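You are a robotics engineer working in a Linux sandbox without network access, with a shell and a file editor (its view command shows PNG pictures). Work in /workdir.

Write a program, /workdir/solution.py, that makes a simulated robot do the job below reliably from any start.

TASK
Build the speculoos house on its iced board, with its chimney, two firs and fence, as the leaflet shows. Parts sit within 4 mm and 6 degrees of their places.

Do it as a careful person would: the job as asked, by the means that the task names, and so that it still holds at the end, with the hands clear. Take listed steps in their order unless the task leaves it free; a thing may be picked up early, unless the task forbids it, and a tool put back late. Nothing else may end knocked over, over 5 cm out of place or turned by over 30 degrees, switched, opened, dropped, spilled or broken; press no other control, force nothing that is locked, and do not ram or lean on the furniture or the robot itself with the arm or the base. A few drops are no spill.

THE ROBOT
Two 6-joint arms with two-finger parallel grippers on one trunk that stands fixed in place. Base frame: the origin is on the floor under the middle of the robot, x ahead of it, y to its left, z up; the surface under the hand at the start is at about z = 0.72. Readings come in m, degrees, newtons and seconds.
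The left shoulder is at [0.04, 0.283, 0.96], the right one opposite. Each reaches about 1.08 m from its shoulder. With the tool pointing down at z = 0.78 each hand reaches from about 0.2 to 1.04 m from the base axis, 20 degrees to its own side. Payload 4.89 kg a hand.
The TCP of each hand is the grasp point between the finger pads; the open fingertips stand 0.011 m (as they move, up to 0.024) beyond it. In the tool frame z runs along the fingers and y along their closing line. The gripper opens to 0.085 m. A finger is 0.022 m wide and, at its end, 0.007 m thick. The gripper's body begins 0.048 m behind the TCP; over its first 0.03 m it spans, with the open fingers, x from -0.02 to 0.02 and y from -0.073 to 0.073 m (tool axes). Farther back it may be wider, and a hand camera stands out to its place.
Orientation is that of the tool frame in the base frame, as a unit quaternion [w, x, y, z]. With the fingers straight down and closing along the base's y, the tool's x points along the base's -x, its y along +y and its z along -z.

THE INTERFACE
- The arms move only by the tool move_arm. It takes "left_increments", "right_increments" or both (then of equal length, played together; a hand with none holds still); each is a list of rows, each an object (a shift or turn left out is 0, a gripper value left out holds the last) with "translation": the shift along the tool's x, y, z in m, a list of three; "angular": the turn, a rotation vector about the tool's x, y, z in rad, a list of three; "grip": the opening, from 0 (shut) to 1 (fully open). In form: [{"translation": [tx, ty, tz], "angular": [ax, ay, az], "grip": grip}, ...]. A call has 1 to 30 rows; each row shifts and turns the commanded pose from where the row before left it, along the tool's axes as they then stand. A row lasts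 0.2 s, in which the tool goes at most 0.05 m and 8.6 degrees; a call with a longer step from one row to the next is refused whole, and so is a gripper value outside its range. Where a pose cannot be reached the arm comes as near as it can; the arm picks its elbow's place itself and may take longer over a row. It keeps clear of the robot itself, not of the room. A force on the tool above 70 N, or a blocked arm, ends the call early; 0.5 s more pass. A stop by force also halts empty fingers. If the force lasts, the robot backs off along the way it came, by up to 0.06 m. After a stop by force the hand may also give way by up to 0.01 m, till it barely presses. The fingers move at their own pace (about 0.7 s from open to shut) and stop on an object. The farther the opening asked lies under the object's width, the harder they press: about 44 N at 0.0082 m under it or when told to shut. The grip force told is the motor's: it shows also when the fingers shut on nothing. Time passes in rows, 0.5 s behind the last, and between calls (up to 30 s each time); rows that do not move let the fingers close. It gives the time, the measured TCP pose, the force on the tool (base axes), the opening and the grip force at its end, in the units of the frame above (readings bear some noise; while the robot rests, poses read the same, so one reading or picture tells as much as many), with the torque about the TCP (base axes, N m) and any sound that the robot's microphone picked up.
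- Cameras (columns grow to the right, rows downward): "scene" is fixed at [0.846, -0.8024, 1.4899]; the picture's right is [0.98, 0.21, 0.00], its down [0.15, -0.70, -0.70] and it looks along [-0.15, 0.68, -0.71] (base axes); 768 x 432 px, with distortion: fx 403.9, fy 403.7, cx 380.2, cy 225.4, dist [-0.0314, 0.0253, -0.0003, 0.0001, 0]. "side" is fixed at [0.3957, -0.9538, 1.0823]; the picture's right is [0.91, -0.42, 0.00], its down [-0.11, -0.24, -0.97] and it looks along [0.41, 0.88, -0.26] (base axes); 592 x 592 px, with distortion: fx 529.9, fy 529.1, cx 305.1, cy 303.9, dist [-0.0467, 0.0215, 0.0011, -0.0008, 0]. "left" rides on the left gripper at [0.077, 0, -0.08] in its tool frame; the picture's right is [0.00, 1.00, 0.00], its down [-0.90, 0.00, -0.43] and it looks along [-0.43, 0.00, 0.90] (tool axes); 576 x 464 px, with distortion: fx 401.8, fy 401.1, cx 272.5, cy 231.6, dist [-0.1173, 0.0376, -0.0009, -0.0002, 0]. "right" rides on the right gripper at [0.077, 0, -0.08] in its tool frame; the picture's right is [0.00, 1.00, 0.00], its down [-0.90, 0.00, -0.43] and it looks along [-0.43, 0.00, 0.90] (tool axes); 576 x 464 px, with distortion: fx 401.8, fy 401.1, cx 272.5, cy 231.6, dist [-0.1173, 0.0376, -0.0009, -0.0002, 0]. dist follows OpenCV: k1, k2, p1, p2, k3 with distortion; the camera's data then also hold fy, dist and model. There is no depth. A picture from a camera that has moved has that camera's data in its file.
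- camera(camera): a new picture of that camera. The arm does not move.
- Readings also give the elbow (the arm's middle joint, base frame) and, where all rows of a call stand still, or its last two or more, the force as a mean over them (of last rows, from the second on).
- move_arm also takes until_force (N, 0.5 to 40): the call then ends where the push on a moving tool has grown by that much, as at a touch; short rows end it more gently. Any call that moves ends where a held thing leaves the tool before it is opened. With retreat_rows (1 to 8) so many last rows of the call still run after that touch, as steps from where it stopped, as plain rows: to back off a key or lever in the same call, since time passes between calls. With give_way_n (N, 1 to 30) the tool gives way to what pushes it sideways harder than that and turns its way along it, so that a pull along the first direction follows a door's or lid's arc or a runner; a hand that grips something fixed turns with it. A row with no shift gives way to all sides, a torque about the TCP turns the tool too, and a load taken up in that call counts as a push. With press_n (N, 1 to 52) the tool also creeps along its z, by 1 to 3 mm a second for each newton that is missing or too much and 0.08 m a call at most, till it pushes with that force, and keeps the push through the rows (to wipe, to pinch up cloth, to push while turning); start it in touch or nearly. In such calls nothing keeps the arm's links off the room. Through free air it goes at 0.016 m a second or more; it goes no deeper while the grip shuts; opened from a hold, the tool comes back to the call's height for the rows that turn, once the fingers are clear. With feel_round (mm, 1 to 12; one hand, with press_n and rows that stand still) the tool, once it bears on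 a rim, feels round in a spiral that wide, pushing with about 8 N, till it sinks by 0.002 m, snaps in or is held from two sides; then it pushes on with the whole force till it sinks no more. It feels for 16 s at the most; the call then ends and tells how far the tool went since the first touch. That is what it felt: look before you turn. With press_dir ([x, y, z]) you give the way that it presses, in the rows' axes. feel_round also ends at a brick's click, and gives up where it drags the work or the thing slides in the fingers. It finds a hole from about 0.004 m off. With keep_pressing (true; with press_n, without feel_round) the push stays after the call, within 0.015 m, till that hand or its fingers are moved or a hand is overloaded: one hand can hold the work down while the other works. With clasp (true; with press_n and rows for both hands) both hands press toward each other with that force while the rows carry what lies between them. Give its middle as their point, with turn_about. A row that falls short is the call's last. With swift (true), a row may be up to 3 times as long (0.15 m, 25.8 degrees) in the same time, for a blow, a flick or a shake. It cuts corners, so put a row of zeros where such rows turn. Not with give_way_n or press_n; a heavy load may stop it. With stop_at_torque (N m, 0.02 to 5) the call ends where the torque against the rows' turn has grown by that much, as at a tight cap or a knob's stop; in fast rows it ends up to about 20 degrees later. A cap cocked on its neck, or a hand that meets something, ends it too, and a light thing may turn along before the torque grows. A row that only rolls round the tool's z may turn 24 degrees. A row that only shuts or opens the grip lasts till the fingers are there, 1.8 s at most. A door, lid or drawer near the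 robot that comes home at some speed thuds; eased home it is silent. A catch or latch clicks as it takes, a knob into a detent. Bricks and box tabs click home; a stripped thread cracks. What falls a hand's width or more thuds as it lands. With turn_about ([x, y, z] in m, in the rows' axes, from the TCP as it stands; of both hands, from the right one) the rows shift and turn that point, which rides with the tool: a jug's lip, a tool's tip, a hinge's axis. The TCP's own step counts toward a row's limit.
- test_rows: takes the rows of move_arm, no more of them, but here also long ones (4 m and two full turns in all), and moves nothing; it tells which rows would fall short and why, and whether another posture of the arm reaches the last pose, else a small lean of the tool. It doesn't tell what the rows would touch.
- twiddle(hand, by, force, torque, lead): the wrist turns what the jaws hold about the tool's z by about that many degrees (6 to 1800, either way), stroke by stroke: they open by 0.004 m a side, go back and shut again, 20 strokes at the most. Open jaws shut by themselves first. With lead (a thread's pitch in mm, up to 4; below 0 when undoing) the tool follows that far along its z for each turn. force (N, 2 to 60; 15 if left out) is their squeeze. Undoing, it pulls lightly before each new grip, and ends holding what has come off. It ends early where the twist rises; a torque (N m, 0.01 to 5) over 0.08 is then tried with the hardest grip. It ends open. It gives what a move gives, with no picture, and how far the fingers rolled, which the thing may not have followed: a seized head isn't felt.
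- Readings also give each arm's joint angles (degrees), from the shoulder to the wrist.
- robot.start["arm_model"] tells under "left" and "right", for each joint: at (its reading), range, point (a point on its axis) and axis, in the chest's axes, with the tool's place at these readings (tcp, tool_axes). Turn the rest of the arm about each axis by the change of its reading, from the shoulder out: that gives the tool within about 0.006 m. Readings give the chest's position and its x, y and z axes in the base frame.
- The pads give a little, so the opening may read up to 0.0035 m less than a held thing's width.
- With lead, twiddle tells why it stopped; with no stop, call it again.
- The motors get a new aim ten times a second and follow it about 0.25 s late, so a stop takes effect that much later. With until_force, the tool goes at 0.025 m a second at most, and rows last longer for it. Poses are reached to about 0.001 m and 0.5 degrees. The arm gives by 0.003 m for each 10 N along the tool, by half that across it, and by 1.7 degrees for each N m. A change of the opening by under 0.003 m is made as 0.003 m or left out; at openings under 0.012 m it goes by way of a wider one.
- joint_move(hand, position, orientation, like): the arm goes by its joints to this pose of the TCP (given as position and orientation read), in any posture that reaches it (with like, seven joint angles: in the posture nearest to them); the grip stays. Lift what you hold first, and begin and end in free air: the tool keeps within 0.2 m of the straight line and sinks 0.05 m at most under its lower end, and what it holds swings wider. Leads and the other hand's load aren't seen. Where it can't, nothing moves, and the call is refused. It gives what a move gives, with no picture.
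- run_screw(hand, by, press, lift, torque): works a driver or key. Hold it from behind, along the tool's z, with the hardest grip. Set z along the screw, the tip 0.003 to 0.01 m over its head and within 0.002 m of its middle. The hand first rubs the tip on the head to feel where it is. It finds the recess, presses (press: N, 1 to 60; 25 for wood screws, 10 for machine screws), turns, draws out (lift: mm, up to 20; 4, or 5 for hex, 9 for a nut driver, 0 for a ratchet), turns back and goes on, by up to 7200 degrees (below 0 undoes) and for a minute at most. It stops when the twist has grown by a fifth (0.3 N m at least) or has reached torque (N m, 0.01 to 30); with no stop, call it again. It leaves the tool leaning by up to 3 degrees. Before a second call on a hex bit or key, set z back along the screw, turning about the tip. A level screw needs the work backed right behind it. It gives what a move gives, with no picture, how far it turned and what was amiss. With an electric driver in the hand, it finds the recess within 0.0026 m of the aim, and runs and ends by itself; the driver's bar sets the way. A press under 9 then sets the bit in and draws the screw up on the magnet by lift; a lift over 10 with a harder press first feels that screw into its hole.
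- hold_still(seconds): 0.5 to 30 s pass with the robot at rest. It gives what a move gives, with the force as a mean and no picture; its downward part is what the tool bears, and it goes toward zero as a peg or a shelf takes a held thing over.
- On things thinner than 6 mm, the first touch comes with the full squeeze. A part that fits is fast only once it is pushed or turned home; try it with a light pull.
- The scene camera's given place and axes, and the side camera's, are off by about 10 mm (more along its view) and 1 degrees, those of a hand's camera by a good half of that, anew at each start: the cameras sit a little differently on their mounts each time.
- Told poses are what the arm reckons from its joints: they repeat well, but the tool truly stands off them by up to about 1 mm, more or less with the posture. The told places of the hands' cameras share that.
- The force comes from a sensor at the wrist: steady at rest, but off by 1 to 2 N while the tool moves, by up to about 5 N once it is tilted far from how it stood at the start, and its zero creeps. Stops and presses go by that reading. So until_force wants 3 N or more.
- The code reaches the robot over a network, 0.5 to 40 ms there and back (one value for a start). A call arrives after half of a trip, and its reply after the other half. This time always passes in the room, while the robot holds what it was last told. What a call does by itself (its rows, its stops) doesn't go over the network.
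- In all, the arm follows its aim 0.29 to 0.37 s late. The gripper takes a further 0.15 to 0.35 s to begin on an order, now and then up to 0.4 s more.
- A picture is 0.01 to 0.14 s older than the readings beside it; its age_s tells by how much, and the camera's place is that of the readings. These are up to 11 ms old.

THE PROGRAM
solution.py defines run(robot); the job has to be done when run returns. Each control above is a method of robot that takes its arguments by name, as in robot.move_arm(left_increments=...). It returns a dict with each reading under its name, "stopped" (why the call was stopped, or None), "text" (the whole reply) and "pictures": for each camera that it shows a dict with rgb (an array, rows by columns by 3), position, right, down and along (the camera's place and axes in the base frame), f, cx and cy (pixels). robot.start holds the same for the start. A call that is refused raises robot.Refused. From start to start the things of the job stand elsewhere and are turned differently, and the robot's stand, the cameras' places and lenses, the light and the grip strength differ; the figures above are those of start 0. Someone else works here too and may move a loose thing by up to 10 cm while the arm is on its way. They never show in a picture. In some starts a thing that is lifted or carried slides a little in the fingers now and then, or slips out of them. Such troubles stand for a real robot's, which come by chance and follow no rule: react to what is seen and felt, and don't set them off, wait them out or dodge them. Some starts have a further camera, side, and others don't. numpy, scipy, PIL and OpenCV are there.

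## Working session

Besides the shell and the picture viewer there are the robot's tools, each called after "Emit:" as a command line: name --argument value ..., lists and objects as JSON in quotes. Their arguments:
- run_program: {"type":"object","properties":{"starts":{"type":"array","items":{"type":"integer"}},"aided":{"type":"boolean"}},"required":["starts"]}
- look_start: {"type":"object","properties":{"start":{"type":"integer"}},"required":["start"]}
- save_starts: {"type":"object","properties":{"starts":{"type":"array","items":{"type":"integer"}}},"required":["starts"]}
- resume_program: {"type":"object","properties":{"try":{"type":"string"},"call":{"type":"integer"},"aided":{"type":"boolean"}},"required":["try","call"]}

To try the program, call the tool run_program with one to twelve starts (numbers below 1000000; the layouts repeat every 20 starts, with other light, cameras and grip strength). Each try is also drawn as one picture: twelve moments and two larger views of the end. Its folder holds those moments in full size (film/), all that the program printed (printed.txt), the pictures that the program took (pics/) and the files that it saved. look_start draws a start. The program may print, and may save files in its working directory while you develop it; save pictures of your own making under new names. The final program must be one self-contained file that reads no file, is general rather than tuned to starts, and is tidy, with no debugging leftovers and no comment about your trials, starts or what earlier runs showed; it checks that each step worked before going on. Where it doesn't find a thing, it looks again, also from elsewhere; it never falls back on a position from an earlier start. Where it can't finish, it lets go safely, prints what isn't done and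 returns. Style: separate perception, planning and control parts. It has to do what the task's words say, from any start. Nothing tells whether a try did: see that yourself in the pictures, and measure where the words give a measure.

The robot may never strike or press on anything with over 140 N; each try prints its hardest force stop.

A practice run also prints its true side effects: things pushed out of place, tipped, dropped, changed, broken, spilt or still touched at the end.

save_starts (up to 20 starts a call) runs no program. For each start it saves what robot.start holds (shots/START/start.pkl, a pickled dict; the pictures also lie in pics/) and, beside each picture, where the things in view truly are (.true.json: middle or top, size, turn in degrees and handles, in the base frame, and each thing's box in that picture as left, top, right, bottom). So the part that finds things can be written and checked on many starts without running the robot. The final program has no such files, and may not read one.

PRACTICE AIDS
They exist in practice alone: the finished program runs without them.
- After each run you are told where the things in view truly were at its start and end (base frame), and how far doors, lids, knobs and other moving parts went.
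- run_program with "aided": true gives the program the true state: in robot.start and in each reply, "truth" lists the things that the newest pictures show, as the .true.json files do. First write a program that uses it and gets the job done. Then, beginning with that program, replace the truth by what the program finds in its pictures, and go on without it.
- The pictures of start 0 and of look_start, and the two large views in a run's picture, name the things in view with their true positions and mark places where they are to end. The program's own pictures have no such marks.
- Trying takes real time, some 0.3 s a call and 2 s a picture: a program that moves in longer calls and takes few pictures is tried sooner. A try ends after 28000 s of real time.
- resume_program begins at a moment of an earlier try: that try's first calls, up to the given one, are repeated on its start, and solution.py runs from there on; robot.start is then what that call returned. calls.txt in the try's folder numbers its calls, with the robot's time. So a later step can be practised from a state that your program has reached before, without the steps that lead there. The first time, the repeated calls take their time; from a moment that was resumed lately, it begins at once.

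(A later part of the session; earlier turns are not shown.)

```bash
cd /workdir; ls; ls runs; wc src/*; cat build.sh
```

```text
body.py
body_assembly1.py
build.sh
cal0.py
cal0_left.npy
cal0_right.npy
m1.py
mont.py
pics
runs
shots
sol.py
solution.py
src
start0
t_arm.py
tools.py
v
xlib.py
002_start0
003_start0
004_start0
005_start0
006_start0
007_start21
007_start22
007_start44
007_start66
   16    91   580 src/00_head.py
  206  1061  9182 src/10_geometry.py
  125   991  6527 src/20_kit.py
   61   407  3399 src/50_arm.py
  408  2550 19688 total
cat src/*.py > ${1:-solution.py}
```

```bash
cd /workdir; cat src/00_head.py src/10_geometry.py
```

```text
"""Builds the speculoos house on its iced board, in the order of the leaflet.

The file has five parts: geometry (solids and the drawings of the kit), perception (finding and measuring things
with the hand cameras), planning (reach, clearance, grasps and paths), control (guarded moves and grips) and the job.
Lengths are in metres, except in the drawings, which are in millimetres.
"""
import itertools
from functools import lru_cache

import cv2
import numpy as np
from scipy.spatial.transform import Rotation

MM = 1e-3
UP = np.array([0.0, 0.0, 1.0])
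HANDS = ("left", "right")


# ======================================================================================================================
# Geometry
# ======================================================================================================================

def frame(rotation=np.eye(3), position=(0, 0, 0)):
    pose = np.eye(4)
    pose[:3, :3], pose[:3, 3] = rotation, position
    return pose


def shift(vector):
    return frame(position=vector)


def mm(x=0.0, y=0.0, z=0.0):
    """A shift given in millimetres."""
    return shift((x * MM, y * MM, z * MM))


def turn(axis, degrees):
    c, s = np.cos(np.radians(degrees)), np.sin(np.radians(degrees))
    i, j = {"x": (1, 2), "y": (2, 0), "z": (0, 1)}[axis]
    pose = np.eye(4)
    pose[i, i], pose[i, j], pose[j, i], pose[j, j] = c, -s, s, c
    return pose


def inverse(pose):
    return frame(pose[:3, :3].T, -pose[:3, :3].T @ pose[:3, 3])


def apply(pose, points):
    return points @ pose[:3, :3].T + pose[:3, 3]


def twist(step):
    """The pose given by a shift and a rotation vector."""
    return frame(Rotation.from_rotvec(step[3:6]).as_matrix(), step[:3])


def untwist(pose):
    return np.r_[pose[:3, 3], Rotation.from_matrix(pose[:3, :3]).as_rotvec()]


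def apart(a, b):
    """Distance and angle (degrees) between two poses."""
    step = untwist(inverse(a) @ b)
    return np.linalg.norm(step[:3]), np.degrees(np.linalg.norm(step[3:]))


def raised(pose, height):
    return shift(UP * height) @ pose


def heading(pose):
    return np.degrees(np.arctan2(pose[1, 0], pose[0, 0]))


def unit(vectors):
    return vectors / (np.linalg.norm(vectors, axis=-1, keepdims=True) + 1e-12)


def mirrored(half):
    """A whole outline from its right half, which runs upward."""
    return list(half) + [(-x, z) for x, z in reversed(half) if x]


def oblong(x0, x1, z0, z1):
    return [(x1, z0), (x1, z1), (x0, z1), (x0, z0)]


def along_outline(outline, spacing):
    """Points along a closed counter-clockwise outline, with the outward normal at each."""
    points, normals = [], []
    for a, b in zip(outline, np.roll(outline, -1, axis=0)):
        count = max(1, int(round(np.linalg.norm(b - a) / spacing)))
        points.append(a + np.outer((np.arange(count) + 0.5) / count, b - a))
        normals.append(np.tile(unit(np.array([b[1] - a[1], a[0] - b[0]])), (count, 1)))
    return np.concatenate(points), np.concatenate(normals)


def lifted(flat, y):
    """Points of the x-z plane as points in space."""
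    return np.column_stack([flat[:, 0], np.broadcast_to(y, len(flat)), flat[:, 1]])


class Prism:
    """An outline in the x-z plane (mm), drawn out along y, at a place in its body's frame."""

    def __init__(self, outline, thickness, colour, place=np.eye(4)):
        outline = np.array(outline, float) * MM
        following = np.roll(outline, -1, axis=0)
        clockwise = np.sum(outline[:, 0] * following[:, 1] - outline[:, 1] * following[:, 0]) < 0
        self.outline = outline[::-1] if clockwise else outline
        self.half, self.colour, self.place, self.from_body = thickness * MM / 2, colour, place, inverse(place)
        (x0, z0), (x1, z1) = outline.min(0), outline.max(0)
        self.low, self.high = np.array([x0, -self.half, z0]), np.array([x1, self.half, z1])
        self.is_box = len(outline) == 4 and len(np.unique(outline[:, 0])) == len(np.unique(outline[:, 1])) == 2
        if not self.is_box:
            self.cell = 0.25 * MM
            self.origin = outline.min(0) - 4 * MM
            size = np.ceil((outline.max(0) + 4 * MM - self.origin) / self.cell).astype(int) + 1
            mask = np.zeros(size[::-1], np.uint8)
            cv2.fillPoly(mask, [np.round((outline - self.origin) / self.cell * 16).astype(np.int32)], 1, shift=4)
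            outer, inner = (cv2.distanceTransform(m, cv2.DIST_L2, cv2.DIST_MASK_PRECISE) for m in (1 - mask, mask))
            self.field = (outer - inner + mask) * self.cell

    def local_distance(self, points):
        """Signed distance from points in the prism's own frame."""
        if self.is_box:
            beyond = np.maximum(self.low - points, points - self.high)
            return np.linalg.norm(np.maximum(beyond, 0), axis=-1) + np.minimum(beyond.max(-1), 0)
        cells = (points[..., ::2] - self.origin) / self.cell
        kept = np.clip(cells, 0, np.array(self.field.shape[::-1]) - 1)
        index = np.round(kept).astype(int)
        flat = self.field[index[..., 1], index[..., 0]] + np.linalg.norm(cells - kept, axis=-1) * self.cell
        across = np.abs(points[..., 1]) - self.half
        return np.hypot(np.maximum(flat, 0), np.maximum(across, 0)) + np.minimum(np.maximum(flat, across), 0)

    def hides(self, eye, points, margin):
        """Which points (body frame) the prism, grown by a margin, hides from an eye."""
        eye, points = apply(self.from_body, eye), apply(self.from_body, points)
        rays = points - eye
        rays[np.abs(rays) < 1e-9] = 1e-9
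        ends = (self.low - margin - eye) / rays, (self.high + margin - eye) / rays
        enter = np.maximum(np.minimum(*ends).max(1), 0)
        leave = np.minimum(np.maximum(*ends).min(1), 1 - 1.5 * MM / np.linalg.norm(rays, axis=1))
        hit = enter < leave
        if not self.is_box and hit.any():
            steps = enter[hit, None] + (leave - enter)[hit, None] * np.linspace(0.02, 0.98, 20)
            hit[hit] = self.local_distance(eye + rays[hit, None] * steps[..., None]).min(1) < margin + 1e-6
        return hit

    def edges(self, spacing):
        """Points on the edges (body frame), each with the normals of the two faces that meet there."""
        flat, normals = along_outline(self.outline, spacing)
        rows = [(lifted(flat, side * self.half), lifted(normals, 0), np.tile([0.0, side, 0.0], (len(flat), 1)))
                for side in (-1, 1)]
        sides = along_outline(self.outline, 1.0)[1]
        count = max(2, int(round(2 * self.half / spacing)))
        ys = ((np.arange(count) + 0.5) / count * 2 - 1) * self.half * 0.85
        for corner, before, after in zip(self.outline, np.roll(sides, 1, axis=0), sides):
            if before[0] * after[1] - before[1] * after[0] > 0.3:
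                rows.append(tuple(lifted(np.tile(v, (count, 1)), y) for v, y in ((corner, ys), (before, 0), (after, 0))))
        points, first, second = (np.concatenate(column) for column in zip(*rows))
        return apply(self.place, points), first @ self.place[:3, :3].T, second @ self.place[:3, :3].T

    def faces(self, spacing, inset=0.0):
        """Points spread over the faces (body frame), with their normals."""
        def spread(low, high):
            count = max(1, int(round((high - low) / spacing)))
            return low + (np.arange(count) + 0.5) / count * (high - low)
        grid = np.array(list(itertools.product(spread(self.low[0], self.high[0]), spread(self.low[2], self.high[2]))))
        grid = grid[self.local_distance(lifted(grid, 0)) < -min(inset, 0.9 * self.half)]
        rim, normals = along_outline(self.outline, spacing)
        rows = [(lifted(grid, side * self.half), np.tile([0.0, side, 0.0], (len(grid), 1))) for side in (-1, 1)]
        rows += [(lifted(rim, y), lifted(normals, 0)) for y in spread(-self.half, self.half)]
        points, normals = (np.concatenate(column) for column in zip(*rows))
        return apply(self.place, points), normals @ self.place[:3, :3].T


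def block(x, y, z, colour):
    """A box, given by its three ranges in millimetres."""
    return Prism(oblong(*x, *z), y[1] - y[0], colour, mm(y=(y[0] + y[1]) / 2))


class Shape:
    """A rigid body: prisms, and flat patches of colour on them, each as (outline, colour, place facing -y)."""

    def __init__(self, prisms, patches=()):
        self.prisms, self.patches = prisms, patches
        corners = np.concatenate([apply(p.place, lifted(p.outline, side * p.half)) for p in prisms for side in (-1, 1)])
        self.corners, self.low, self.high = corners, corners.min(0), corners.max(0)
        self.middle = (self.low + self.high) / 2

    @lru_cache(maxsize=None)
    def hull_points(self, spacing=4 * MM):
        """Points all over the surface, for clearance checks."""
        return np.concatenate([self.corners] + [p.edges(spacing)[0] for p in self.prisms]
                              + [p.faces(2 * spacing)[0] for p in self.prisms])

    def distance(self, points, limit=0.03):
        """The least distance from any of the points (body frame), or the limit."""
        points = points[np.all((points > self.low - limit) & (points < self.high + limit), axis=1)]
        if not len(points):
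            return limit
        return min([limit] + [p.local_distance(apply(p.from_body, points)).min() for p in self.prisms])

    def hides(self, eye, points, margin):
        hidden = np.zeros(len(points), bool)
        for prism in self.prisms:
            hidden |= prism.hides(eye, points, margin)
        return hidden


class Thing:
    """A shape at a pose in the base frame."""

    def __init__(self, kind, pose):
        self.kind, self.shape, self.pose = kind, SHAPES[kind], pose

    @property
    def centre(self):
        return apply(self.pose, self.shape.middle)
```

```bash
cd /workdir; cat src/20_kit.py src/50_arm.py; cat t_arm.py
```

```text
# The kit. Upright parts have their origin in the middle of their foot, x along them and z up. A roof half has its
# origin under its middle and x toward its eave. The board and the racks have theirs in the middle of their tops.

PLATE = 7.0
PITCH = 42.0
BOARD_HEIGHT, RACK_HEIGHT = 12.0, 9.0
KNOB_X, KNOB_WIDTH, KNOB_TOP = 12.0, 24.0, 25.0
HOOK_CORNER = (65.7, 64.3)


def plate(half_outline, patches):
    """A flat biscuit with the same patches on both faces."""
    both = [(outline, colour, turn("z", angle) @ mm(y=-PLATE / 2)) for outline, colour in patches for angle in (0, 180)]
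    return Shape([Prism(mirrored(half_outline), PLATE, "biscuit")], both)


def panes(half_width, low, high):
    middle = (low + high) / 2
    return [(oblong(x0, x1, z0, z1), "yellow") for x0, x1 in ((1 - half_width, -0.7), (0.7, half_width - 1))
            for z0, z1 in ((low + 1, middle - 0.7), (middle + 0.7, high - 1))]


def rails(x, y, half_length, height, colour):
    return [block((x - half_length, x + half_length), (y + side * 6.5 - 2.5, y + side * 6.5 + 2.5), (0, height), colour)
            for side in (-1, 1)]


def board_shape():
    prisms = [block((-160, 160), (-105, 105), (-BOARD_HEIGHT, 0), "white")]
    for x, y, rail, stop in ((0, -12, 33, 61), (0, 68, 33, 61), (62, -78, 36, 37), (-62, -78, 36, 37)):
        prisms += rails(x, y, rail, 10, "white")
        prisms += [block((x + s * (stop + 2.5) - 2.5, x + s * (stop + 2.5) + 2.5), (y - 8, y + 8), (0, 10), "white")
                   for s in (-1, 1)]
    for x, y in FIR_SOCKETS:
        prisms.append(block((x - 21, x + 21), (y - 14, y + 14), (0, 10), "white"))
    ring = np.array([(np.cos(a), np.sin(a)) for a in np.radians(np.arange(0, 360, 30))]) * 6.0
    return Shape(prisms, [(ring + (x, y), colour, mm(z=1.5) @ turn("x", -90)) for x, y, colour in SWEETS])


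def rack_shape(width, slots):
    prisms = [block((-width / 2, width / 2), (-135, 135), (-RACK_HEIGHT, 0), "wood")]
    for kind, x, y, half_length in slots:
        prisms += rails(x, y, half_length, 14, "wood")
    return Shape(prisms)


FIR_SOCKETS = ((118, 30), (-118, 0))
SWEETS = ((3, -34, "red"), (-3, -51, "yellow"), (3, -68, "green"), (-3, -85, "red"))
RACK_SLOTS = {
    "wall rack": (("fence", -46, -100, 34), ("fence", 46, -100, 34), ("side wall", 0, -45, 60), ("side wall", 0, 5, 60),
                  ("door gable", 0, 55, 60), ("window gable", 0, 105, 60)),
    "roof rack": (("forked fir", -55, -50, 20), ("forked fir", -55, 0, 20),
                  ("pointed fir", -55, 50, 20), ("pointed fir", -55, 100, 20)),
}
GABLE = [(58.5, 0), (60, 1.5), (60, 40.5), (76.3, 62.6), (76.5, 66), (71.9, 70.1), HOOK_CORNER, (48.6, 79.7),
         (47, 76.8), (47, 36), (39, 36), (39, 85.3), (37.3, 89.9), (0, 123.5)]
FIR = [(14, 0), (15.5, 1.5), (15.5, 13.6), (31.5, 15.8), (18, 37.2), (25, 37.3), (13, 58.5), (17.5, 58.7)]
NEEDLES = [([(side * x, z) for x, z in outline], "green") for side in (-1, 1) for outline in (
    [(8, 18.5), (25.3, 18.5), (14, 35), (8, 35)], [(8, 40.3), (20.3, 40.3), (10, 56), (8, 56)])]
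DOOR = mirrored([(13.5, 1), (13.5, 40), (12, 46), (7, 51.5), (0, 53.3)])

SHAPES = {
    "board": board_shape(),
    "wall rack": rack_shape(190, RACK_SLOTS["wall rack"]),
    "roof rack": rack_shape(220, RACK_SLOTS["roof rack"]),
    "leaflet": Shape([Prism([(0, 0), (190, 0), (190, 100), (140, 266)], 420, "white")]),
    "door gable": plate(GABLE, [(DOOR, "dark")] + panes(8.7, 75, 91)),
    "window gable": plate(GABLE, panes(18.3, 28, 55.3)),
    "side wall": plate([(34.5, 0), (36, 2.5), (36, 37), (44, 37), (44, 2.5), (45.5, 0), (56, 0), (56, 77)],
                       panes(18.3, 28, 55.3)),
    "fence": plate([(34.5, 0), (36, 1.5), (36, 30), (27, 40), (18, 30), (9, 40), (0, 30)], []),
    "forked fir": plate(FIR + [(8, 74), (5.5, 74), (4, 71.5), (4, 35)], NEEDLES),
    "pointed fir": plate([(4, 36.2), (4, 2.5), (5.5, 0)] + FIR + [(0, 88)], NEEDLES),
    "roof": Shape([block((-43.5, 43.5), (-58, 58), (0, PLATE), "biscuit"),
                   block((KNOB_X - 12, KNOB_X + 12), (-12, 12), (PLATE, KNOB_TOP), "pink")]),
    "chimney": Shape([Prism(mirrored([(0, 14.6), (16.2, 0), (18, 0), (18, 40)]), 22, "biscuit"),
                      block((-18, 18), (-11, 11), (40, 44), "white")]),
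}

HOUSE = mm(y=28)
ROOF_PLACE = mm(HOOK_CORNER[0], 0, HOOK_CORNER[1]) @ turn("y", PITCH) @ mm(x=-43.5)
STEPS = (
    ("door gable", [mm(y=-12)]),
    ("window gable", [mm(y=68)]),
    ("side wall", [HOUSE @ mm(x=side * 43) @ turn("z", 90) for side in (-1, 1)]),
    ("roof", [HOUSE @ turn("z", angle) @ ROOF_PLACE for angle in (0, 180)]),
    ("chimney", [HOUSE @ mm(z=118.3)]),
    ("forked fir", [mm(x, y) for x, y in FIR_SOCKETS]),
    ("pointed fir", [mm(x, y) @ turn("z", 90) for x, y in FIR_SOCKETS]),
    ("fence", [mm(side * 62, -78) for side in (-1, 1)]),
)


# The hand, in the tool's frame.

POINTING_DOWN = turn("y", 180)
CAMERA_MOUNT = frame(np.array([[0, 1, 0], [-0.9026, 0, -0.4305], [-0.4305, 0, 0.9026]]).T, (0.077, 0, -0.08))
FULL_OPENING = 85.0


def finger_reach(opening):
    """How far the fingertips stand beyond the TCP at an opening (both mm)."""
    return 24.3 - 13.3 * (max(opening - 15, 0) / 70) ** 2.3


@lru_cache(maxsize=None)
def hand_shape(opening):
    """The gripper with its camera at an opening (mm)."""
    inner, tip = opening / 2, finger_reach(opening)
    knuckle_y, knuckle_z = np.interp(opening, (7, 25, 85), (63, 66, 69)), np.interp(opening, (7, 25, 85), (-67, -71, -88))
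    finger = [(inner + 6, tip - 6), (inner + 13.5, tip - 6), (inner + 13.5, tip - 38), (inner + 6, tip - 38)]
    link = [(inner, tip - 38), (inner + 15, tip - 39), (inner + 30, tip - 45), (knuckle_y, knuckle_z + 3),
            (knuckle_y - 2, knuckle_z - 7), (40, -90), (5, -82), (6, -65)]
    pad = [(11, tip - 38), (11, tip - 4), (9.5, tip - 1.2), (7, tip)]
    prisms = [Prism(mirrored([(43, -100), (43, -78), (22, -48)]), 40, "hand", turn("z", 90)),
              block((-55, -30), (-19, 19), (-123, -83), "hand"),
              Prism([(63, -93), (83, -83), (98, -107), (77, -116), (36, -128), (36, -114), (68, -103)], 30, "hand"),
              Prism([(39 * np.cos(a), 39 * np.sin(a)) for a in np.radians(np.arange(0, 360, 30))], 110, "hand",
                    mm(z=-155) @ turn("x", 90))]
    for side in (90, -90):
        prisms += [Prism(finger, 15, "hand", turn("z", side)), Prism(link, 32, "hand", turn("z", side)),
                   Prism(mirrored(pad), 7, "hand", mm(y=np.sign(side) * (inner + 3.5)))]
    return Shape(prisms)


# ======================================================================================================================
# Planning
# ======================================================================================================================

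class Arm:
    """Kinematics of one arm, elbow up. Its own joint angles (rad) are: swing, shoulder, elbow and three of the wrist."""

    LIMITS = np.radians([[-150, 150], [-20, 125], [14, 150], [-100, 110], [20, 160], [-168, 168]])

    def __init__(self, model, chest):
        points, axes = np.array(model["point"]) + chest, np.array(model["axis"])
        across = axes[1]

        def in_plane(a, b):
            return np.linalg.norm(b - a - across * ((b - a) @ across))
        self.base = points[0]
        self.upper, self.fore = in_plane(points[1], points[3]), in_plane(points[3], points[4])
        self.offset = (points[5] - points[0]) @ across
        self.link = abs((points[6] - points[5]) @ axes[5])
        self.tool = abs((np.array(model["tcp"]) + chest - points[5]) @ axes[6])

    def joints(self, pose):
        """The joint angles at a pose of the TCP, however far out it is."""
        along = pose[:3, 2]
        wrist = pose[:3, 3] - along * self.tool - self.base
        swing = np.arctan2(wrist[1], wrist[0]) - np.arcsin(np.clip(self.offset / np.hypot(*wrist[:2]), -1, 1))
        ahead, across = np.array([np.cos(swing), np.sin(swing), 0]), np.array([-np.sin(swing), np.cos(swing), 0])
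        axis = unit(np.cross(along, across))
        out, up = (wrist - axis * self.link) @ ahead, (wrist - axis * self.link)[2]
        elbow = np.arccos(np.clip((out ** 2 + up ** 2 - self.upper ** 2 - self.fore ** 2)
                                  / (2 * self.upper * self.fore), -1, 1))
        shoulder = np.arctan2(up, out) + np.arctan2(self.fore * np.sin(elbow), self.upper + self.fore * np.cos(elbow))
        return np.array([swing, shoulder, elbow, np.arctan2(axis[2], axis @ ahead), np.arccos(along @ across),
                         np.arctan2(axis @ pose[:3, 1], -axis @ pose[:3, 0])])

    def reaches(self, pose):
        joints = self.joints(pose)
        return bool(np.all((joints > self.LIMITS[:, 0]) & (joints < self.LIMITS[:, 1])))

    def layout(self, joints):
        """The pose of the TCP, and balls (x, y, z, radius) that cover the forearm and the wrist."""
        swing, shoulder, elbow, pitch, bend, roll = joints
        ahead, across = np.array([np.cos(swing), np.sin(swing), 0]), np.array([-np.sin(swing), np.cos(swing), 0])

        def toward(angle):
            return ahead * np.cos(angle) + UP * np.sin(angle)
        middle = self.base + toward(shoulder) * self.upper
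        first = middle + toward(shoulder - elbow) * self.fore
        second = first + across * self.offset
        axis = toward(pitch)
        third = second + axis * self.link
        along = across * np.cos(bend) + toward(pitch - np.pi / 2) * np.sin(bend)
        side = np.cross(along, axis)
        x = -axis * np.cos(roll) + side * np.sin(roll) * ROLL_SIGN
        pose = frame(np.column_stack([x, np.cross(along, x), along]), third + along * self.tool)
        balls = [np.r_[middle + (first - middle) * t, 0.055] for t in np.linspace(0.3, 1, 5)]
        balls += [np.r_[point, 0.058] for point in ((first + second) / 2, second, third, third + along * 0.04)]
        return pose, np.array(balls)
ROLL_SIGN = 1
from sol import *
import sol,pickle,time
from xlib import q2R
d=pickle.load(open('shots/0/start.pkl','rb'))
arms={h:Arm(d['arm_model'][h],np.array(d['chest position'])) for h in HANDS}
for h,a in arms.items(): print(h,vars(a))
L=pickle.load(open('runs/004_start0/log.pkl','rb'))
for i in (0,2,5,10,12,20,40,49):
    rd=L[i][3]
    for h in HANDS:
        P=frame(q2R(rd[h+'_orientation']),rd[h+'_position']); j=arms[h].joints(P)
        print(h,np.degrees(j).round(1),rd[h+'_joint angles'],np.round(apart(P,arms[h].layout(j)[0]),4))
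t=time.time(); print(len(hand_shape(18).hull_points()),time.time()-t)
```

```bash
cd /workdir; cat xlib.py; cat body_assembly1.py; cat tools.py; cat cal0.py; cat mont.py
```

```text
import numpy as np, pickle
from scipy.spatial.transform import Rotation as Rot
DOWN=np.array([[-1,0,0],[0,1,0],[0,0,-1.]])
CAMP=np.array([0.077,0,-0.08])
CAMR=np.array([[0,1,0],[-0.9026,0,-0.4305],[-0.4305,0,0.9026]]).T
def rz(d): return Rot.from_euler('z',d,degrees=True).as_matrix()
def ry(d): return Rot.from_euler('y',d,degrees=True).as_matrix()
def rx(d): return Rot.from_euler('x',d,degrees=True).as_matrix()
def q2R(q): return Rot.from_quat([q[1],q[2],q[3],q[0]]).as_matrix()
class X:
    def __init__(s,robot):
        s.r=robot; s.last=robot.start
        s.cmd={h:(np.array(s.last[h+'_position']),q2R(s.last[h+'_orientation'])) for h in('left','right')}
    def pose(s,h): return np.array(s.last[h+'_position']),q2R(s.last[h+'_orientation'])
    def move(s,h,p,R=None,grip=None,step=0.04,ang=8,**kw):
        p0,R0=s.pose(h)
        if R is None: R=R0
        p=np.array(p,float)
        rv=Rot.from_matrix(R0.T@R).as_rotvec()
        n=int(max(1,np.ceil(np.linalg.norm(p-p0)/step),np.ceil(np.degrees(np.linalg.norm(rv))/ang)))
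        rows=[]
        for i in range(n):
            Ri=R0@Rot.from_rotvec(rv*i/n).as_matrix()
            row={'translation':(Ri.T@(p-p0)/n).tolist(),'angular':(rv/n).tolist()}
            if grip is not None: row['grip']=grip
            rows.append(row)
        for i in range(0,n,30):
            s.last=s.r.move_arm(**{h+'_increments':rows[i:i+30]},**kw)
            if s.last['stopped']: print('stopped',s.last['stopped']); break
        p1,R1=s.pose(h)
        if s.last["stopped"] or np.linalg.norm(p1-p)>0.0025: print(h,"t",s.last['time_s'],'err mm',np.round((p1-p)*1000,1),'deg',round(np.degrees(Rot.from_matrix(R1.T@R).magnitude()),2),'F',s.last[h+'_contact_force'],'w',s.last[h+'_gripper_width'],s.last[h+'_gripper_force'],'pics',list(s.last.get('pictures',{})))
        return s.last
    def look(s,h,target,dist,yaw=0,pitch=0):
        R=rz(yaw)@ry(-pitch)@DOWN
        along=R@CAMR[:,2]
        p=np.array(target)-along*dist-R@CAMP
        s.move(h,p,R)
        return s.r.camera(camera=h)
def T(R=np.eye(3),p=(0,0,0)):
    M=np.eye(4);M[:3,:3]=R;M[:3,3]=p;return M
def mm(*a): return np.array(a)*1e-3
def yawof(M): return np.degrees(np.arctan2(-M[1,0],-M[0,0]))
def run(robot):
    x=X(robot)
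    def rd(h,tag):
        r=x.last; print('  ',tag,'t',r['time_s'],'p',r[h+'_position'],'F',r[h+'_contact_force'],'M',r[h+'_moment'],'w',r[h+'_gripper_width'],r[h+'_gripper_force'],r['stopped'] and r['stopped'][:40],[l for l in r['text'].split('\n') if 'sound' in l or 'heard' in l])
    def grip(h,w):
        x.last=robot.move_arm(**{h+'_increments':[{'grip':w/85}]+[{}]*2}); rd(h,'grip %g'%w)
    def go(h,M,fine=False,**kw):
        x.move(h,M[:3,3],M[:3,:3],**kw)
        if fine:
            x.last=robot.hold_still(seconds=0.5); e=x.pose(h)[0]-M[:3,3]
            x.move(h,M[:3,3],M[:3,:3]); x.last=robot.hold_still(seconds=0.5)
            print('   fine',np.round(e*1e3,1),np.round((x.pose(h)[0]-M[:3,3])*1e3,1),np.degrees(Rot.from_matrix(x.pose(h)[1].T@M[:3,:3]).as_rotvec()).round(2))
    def up(M,d): return T(p=(0,0,d))@M
    def at(M,z): N=M.copy();N[2,3]=z;return N
    TR=robot.start['truth']
    def find(n): return sorted([t for t in TR if t['name']==n],key=lambda t:t['centre'][0])
    Bs={'left':T(rz(90),(0.6958,-0.0402,0.729)),'right':T(rz(90),(0.6966,-0.0383,0.729))}
    roofR=lambda s: T(rz(90-90*s))@T(ry(42),mm(65.7,0,64.3))@T(p=mm(-43.5,0,0))
    H=T(p=mm(0,28,0))
    jobs=[(find('door gable')[0],'left',T(p=mm(0,-12,0)),T(DOWN,mm(0,0,112)),7,25),
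     (find('window gable')[0],'left',T(p=mm(0,68,0)),T(DOWN,mm(0,0,112)),7,25),
     (find('biscuit side wall')[1],'left',T(rz(90),mm(-43,28,0)),T(DOWN,mm(0,0,70)),7,92),
     (find('biscuit side wall')[0],'left',T(rz(90),mm(43,28,0)),T(DOWN,mm(0,0,70)),7,92),
     (find('biscuit roof half')[0],'right',H@roofR(1),T(DOWN,mm(12,0,33.5)),22,25),
     (find('biscuit roof half')[1],'right',H@roofR(-1),T(DOWN,mm(12,0,33.5)),22,25),
     (find('biscuit chimney')[0],'right',T(p=mm(0,28,118.3)),T(DOWN,mm(0,0,44)),22,25),
     (find('forked fir half')[0],'right',T(p=mm(118,30,0)),T(DOWN,mm(0,0,68)),7,25),
     (find('forked fir half')[1],'right',T(p=mm(-118,0,0)),T(DOWN,mm(0,0,68)),7,25),
     (find('pointed fir half')[0],'right',T(rz(90),mm(118,30,0)),T(DOWN,mm(0,0,80)),7,80),
     (find('pointed fir half')[1],'right',T(rz(90),mm(-118,0,0)),T(DOWN,mm(0,0,80)),7,80),
     (find('biscuit fence')[0],'left',T(p=mm(62,-78,0)),T(ry(20)@DOWN,mm(16,0,43)),7,25),
     (find('biscuit fence')[1],'left',T(rz(180),mm(-62,-78,0)),T(ry(20)@DOWN,mm(16,0,43)),7,25)]
    prev=None
    x.move('right',[0.5,-0.4,1.05])
    for t,h,goal,G,th,ins in jobs:
        name=t['name']; print(name)
        if prev and prev!=h: x.move(prev,[0.5,0.4 if prev=='left' else -0.4,1.05],DOWN)
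        prev=h
        P=T(rz(t['yaw']),t['centre'][:2]+[t['foot_top_z'][0]]); Q=Bs[h]@goal
        F=T(rz(180)); opts=[]
        for a in (0,1):
            for b in ((0,) if 'roof' in name else (0,1)):
                for c in ((0,) if 'roof' in name or 'fence' in name else (0,1)):
                    g=G@(F if a else np.eye(4)); pk=P@(F if b else np.eye(4))@g; pl=Q@(F if c else np.eye(4))@g
                    cost=abs(yawof(pk))+abs(yawof(pl))+.5*abs(yawof(pk)-yawof(pl))
                    if 'forked' in name and (pl[:3,0]@(Q[:3,3]-Bs[h][:3,3]))<0: cost+=500
                    opts.append((cost,pk,pl))
        _,pk,pl=min(opts,key=lambda o:o[0]); print('   yaws',yawof(pk),yawof(pl))
        op=th+(14 if th<10 else 20)
        if abs(yawof(pk)-yawof(T(x.pose(h)[1])))>170: x.move(h,x.pose(h)[0],DOWN)
        go(h,at(pk,1.02),grip=op/85); go(h,up(pk,0.045),fine=True)
        go(h,pk,step=0.01,until_force=5); rd(h,'down')
        grip(h,th-2.5); robot.camera(camera=h)
        go(h,up(pk,0.025),step=0.008); go(h,at(pk,1.02)); rd(h,'up')
        if abs(yawof(pk)-yawof(pl))>170: x.move(h,x.pose(h)[0],DOWN)
        ax=-pl[:3,2] if 'roof' in name else np.array([0,0,1.])
        pre=T(p=ax*ins*1e-3)@pl
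        go(h,at(pre,1.02)); go(h,pre,fine=True,step=0.03); robot.camera(camera=h); rd(h,'pre')
        go(h,T(p=-ax*0.003)@pl,step=0.004,until_force=4); rd(h,'in')
        print('   depth',np.round(pl[:3,:3].T@(x.pose(h)[0]-pl[:3,3])*1e3,1))
        x.last=robot.hold_still(seconds=0.5); rd(h,'rest')
        grip(h,th+10)
        go(h,T(p=ax*0.04)@pl,step=0.01); robot.camera(camera=h); go(h,at(T(p=ax*0.04)@pl,1.02))
    x.move('left',[0.5,0.4,1.05],DOWN)
    B=Bs['right'][:3,3]+[0,0,0.05]
    for yaw,pitch in ((0,-25),(0,25),(70,20),(-70,10)): x.look('right',B,0.33,yaw,pitch)
    x.move('right',[0.5,-0.4,1.05],DOWN); r=robot.camera(camera='scene')
    for t in r['truth']: print(t['name'],t['centre'],t.get('yaw'),t.get('tilt'),t.get('foot_top_z'))
import numpy as np, cv2, json, pickle
from PIL import Image
def loadcam(png):
    d=json.load(open(png[:-4]+'.json'))
    for k in ('position','right','down','along','dist'): d[k]=np.array(d[k],float)
    d['rgb']=np.array(Image.open(png).convert('RGB'))
    return d
def K(c): return np.array([[c['f'],0,c['cx']],[0,c['fy'],c['cy']],[0,0,1.]])
def Rm(c): return np.array([c['right'],c['down'],c['along']]).T
def ray(c,uv):
    p=cv2.undistortPoints(np.array(uv,float).reshape(-1,1,2),K(c),c['dist']).reshape(-1,2)
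    d=np.c_[p,np.ones(len(p))]@Rm(c).T
    return d/np.linalg.norm(d,axis=1)[:,None]
def onz(c,uv,z):
    d=ray(c,uv); t=(z-c['position'][2])/d[:,2]
    return c['position']+d*t[:,None]
def proj(c,P):
    q=(np.asarray(P,float).reshape(-1,3)-c['position'])@Rm(c)
    return cv2.projectPoints(q,np.zeros(3),np.zeros(3),K(c),c['dist'])[0].reshape(-1,2)
def tri(obs):
    A=np.zeros((3,3));b=np.zeros(3)
    for c,uv in obs:
        d=ray(c,uv)[0];M=np.eye(3)-np.outer(d,d);A+=M;b+=M@c['position']
    return np.linalg.solve(A,b)
def ortho(c,O,ex,ey,xr,yr,s=8,grid=10,gain=1.0):
    """rectified picture of plane O+x*ex+y*ey; ranges in mm, s px per mm"""
    xs=np.arange(xr[0],xr[1],1/s); ys=np.arange(yr[1],yr[0],-1/s)
    X,Y=np.meshgrid(xs,ys)
    P=np.array(O)+X.reshape(-1,1)*1e-3*np.array(ex)+Y.reshape(-1,1)*1e-3*np.array(ey)
    q=(P-c['position'])@Rm(c); a=q[:,:2]/q[:,2:]; r2=(a**2).sum(1); k=c['dist']
    f=1+k[0]*r2+k[1]*r2**2+k[4]*r2**3
    u=a[:,0]*f+2*k[2]*a[:,0]*a[:,1]+k[3]*(r2+2*a[:,0]**2); v=a[:,1]*f+k[2]*(r2+2*a[:,1]**2)+2*k[3]*a[:,0]*a[:,1]
    u=(u*c['f']+c['cx']).reshape(X.shape).astype(np.float32); v=(v*c['fy']+c['cy']).reshape(X.shape).astype(np.float32)
    im=cv2.remap(c['rgb'],u,v,cv2.INTER_CUBIC)
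    im=np.clip(im*gain,0,255).astype(np.uint8)
    if grid:
        ov=im.copy()
        for x in range(int(np.ceil(xr[0]/grid))*grid,int(xr[1])+1,grid):
            px=int(round((x-xr[0])*s)); cv2.line(ov,(px,0),(px,im.shape[0]),(0,255,255),1)
        for y in range(int(np.ceil(yr[0]/grid))*grid,int(yr[1])+1,grid):
            py=int(round((yr[1]-y)*s)); cv2.line(ov,(0,py),(im.shape[1],py),(0,255,255),1)
        im=cv2.addWeighted(im,.65,ov,.35,0)
        for x in range(int(np.ceil(xr[0]/grid))*grid,int(xr[1])+1,grid): cv2.putText(im,str(x),(int((x-xr[0])*s)+2,12),0,.4,(255,0,255),1)
        for y in range(int(np.ceil(yr[0]/grid))*grid,int(yr[1])+1,grid): cv2.putText(im,str(y),(2,int((yr[1]-y)*s)-2),0,.4,(255,0,255),1)
    return im
def sheet(ims,cols,out):
    W=max(i.shape[1] for i in ims);H=max(i.shape[0] for i in ims)
    o=np.zeros((H*((len(ims)+cols-1)//cols),W*cols,3),np.uint8)
    for k,i in enumerate(ims): o[(k//cols)*H:(k//cols)*H+i.shape[0],(k%cols)*W:(k%cols)*W+i.shape[1]]=i
    Image.fromarray(o).save(out)
import numpy as np, cv2, glob, sys
from tools import *
from scipy.spatial.transform import Rotation as Rot
from scipy.optimize import least_squares
def corrected(c,m):
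    R=Rm(c); c2=dict(c); R2=R@Rot.from_rotvec(m[3:6]).as_matrix()
    c2['position']=c['position']+R@m[:3]; c2['right'],c2['down'],c2['along']=R2.T
    return c2
def bpose(b): return Rot.from_rotvec([0,0,b[3]]).as_matrix(),np.array(b[:3])
def outline():
    P=[];N=[]
    for t in np.linspace(-.155,.155,50):
        for s in(-1,1): P.append([t,s*.105,0]);N.append([0,s,0])
    for t in np.linspace(-.1,.1,34):
        for s in(-1,1): P.append([s*.16,t,0]);N.append([s,0,0])
    return np.array(P),np.array(N,float)
P,N=outline()
def match(c,b,rng):
    R,t=bpose(b); W=P@R.T+t; T=np.cross(N,[0,0,1])@R.T
    u=proj(c,W); tg=proj(c,W+T*1e-3)-u; tg/=np.linalg.norm(tg,axis=1)[:,None]
    n=np.c_[-tg[:,1],tg[:,0]]; n*=np.sign(((proj(c,W+N@R.T*1e-3)-u)*n).sum(1))[:,None]
    q=(W-c['position'])@Rm(c)
    s=np.arange(-rng-4,rng+4.01,.5)
    g=u[:,None]+n[:,None]*s[None,:,None]
    im=c['rgb'].astype(np.float32)
    pr=cv2.remap(im,g[...,0].astype(np.float32),g[...,1].astype(np.float32),cv2.INTER_LINEAR)
    L=pr[...,0]*.3+pr[...,1]*.7
    d=L[:,:-2]-L[:,2:]
    k=d[:,7:-7].argmax(1)+7; i=np.arange(len(k))
    w=np.arange(-4,5); dd=np.clip(d[i[:,None],k[:,None]+w]-.25*d[i,k][:,None],0,None)
    off=s[1:-1][k]+.5*(dd*w).sum(1)/(dd.sum(1)+1e-9)
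    ins=pr[i,k+1-7]; out=pr[i,k+1+7]
    ok=(d[i,k]>6)&(ins.min(1)>130)&(ins.max(1)-ins.min(1)<30)&(out.max(1)>55)&((out.max(1)-out.min(1))>18)
    ok&=(g[...,0].min(1)>1)&(g[...,0].max(1)<574)&(g[...,1].min(1)>1)&(g[...,1].max(1)<462)&(np.hypot(q[:,0],q[:,1])<q[:,2]*1.1)
    ok&=~((u[:,1]>300)&((u[:,0]<160)|(u[:,0]>405)))
    return np.nonzero(ok)[0],(u+n*off[:,None])[ok],n[ok]
def calib(cs,b0,fixz=True):
    x=np.r_[np.zeros(6),b0,0,0]
    for rng in (14,8,4,3,3):
        M=[match(corrected(c,x[:6]),x[6:10],rng) for c in cs]
        def res(x,split=False):
            R,t=bpose(x[6:10]);o=[]
            for c,(i,uv,n) in zip(cs,M):
                if len(i): o.append(((proj(corrected(c,x[:6]),(P[i]+N[i]*x[11])@R.T+t)-uv)*n).sum(1)+x[10])
            return o if split else np.concatenate(o)
        x=least_squares(res,x,loss='soft_l1',f_scale=.5,x_scale='jac').x
    print('mount mm',np.round(x[:3]*1e3,2),'deg',np.round(np.degrees(x[3:6]),2),'board',np.round(x[6:9],4),np.degrees(x[9]).round(2),'bias px',x[10].round(2),'grow mm',(x[11]*1e3).round(2))
    print('rms',[float(np.sqrt(np.median(r**2)).round(2)) for r in res(x,True)])
    return x
if __name__=='__main__':
    fs=sorted(glob.glob('runs/003_start0/pics/*left.png'))[1:18]
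    cs=[loadcam(f) for f in fs]
    x=calib(cs[:7],[.696,-.039,.729,np.pi/2])
    x=calib(cs,[.696,-.039,.729,np.pi/2])
    np.save('cal0_left.npy',x)
import sys
from PIL import Image
out,cols,scale=sys.argv[1],int(sys.argv[2]),float(sys.argv[3])
ims=[Image.open(f).convert('RGB') for f in sys.argv[4:]]
ims=[i.resize((int(i.size[0]*scale),int(i.size[1]*scale)),Image.LANCZOS) for i in ims]
W=max(i.size[0] for i in ims);H=max(i.size[1] for i in ims)
o=Image.new('RGB',(W*cols,H*((len(ims)+cols-1)//cols)))
for k,i in enumerate(ims): o.paste(i,((k%cols)*W,(k//cols)*H))
o.save(out)
```

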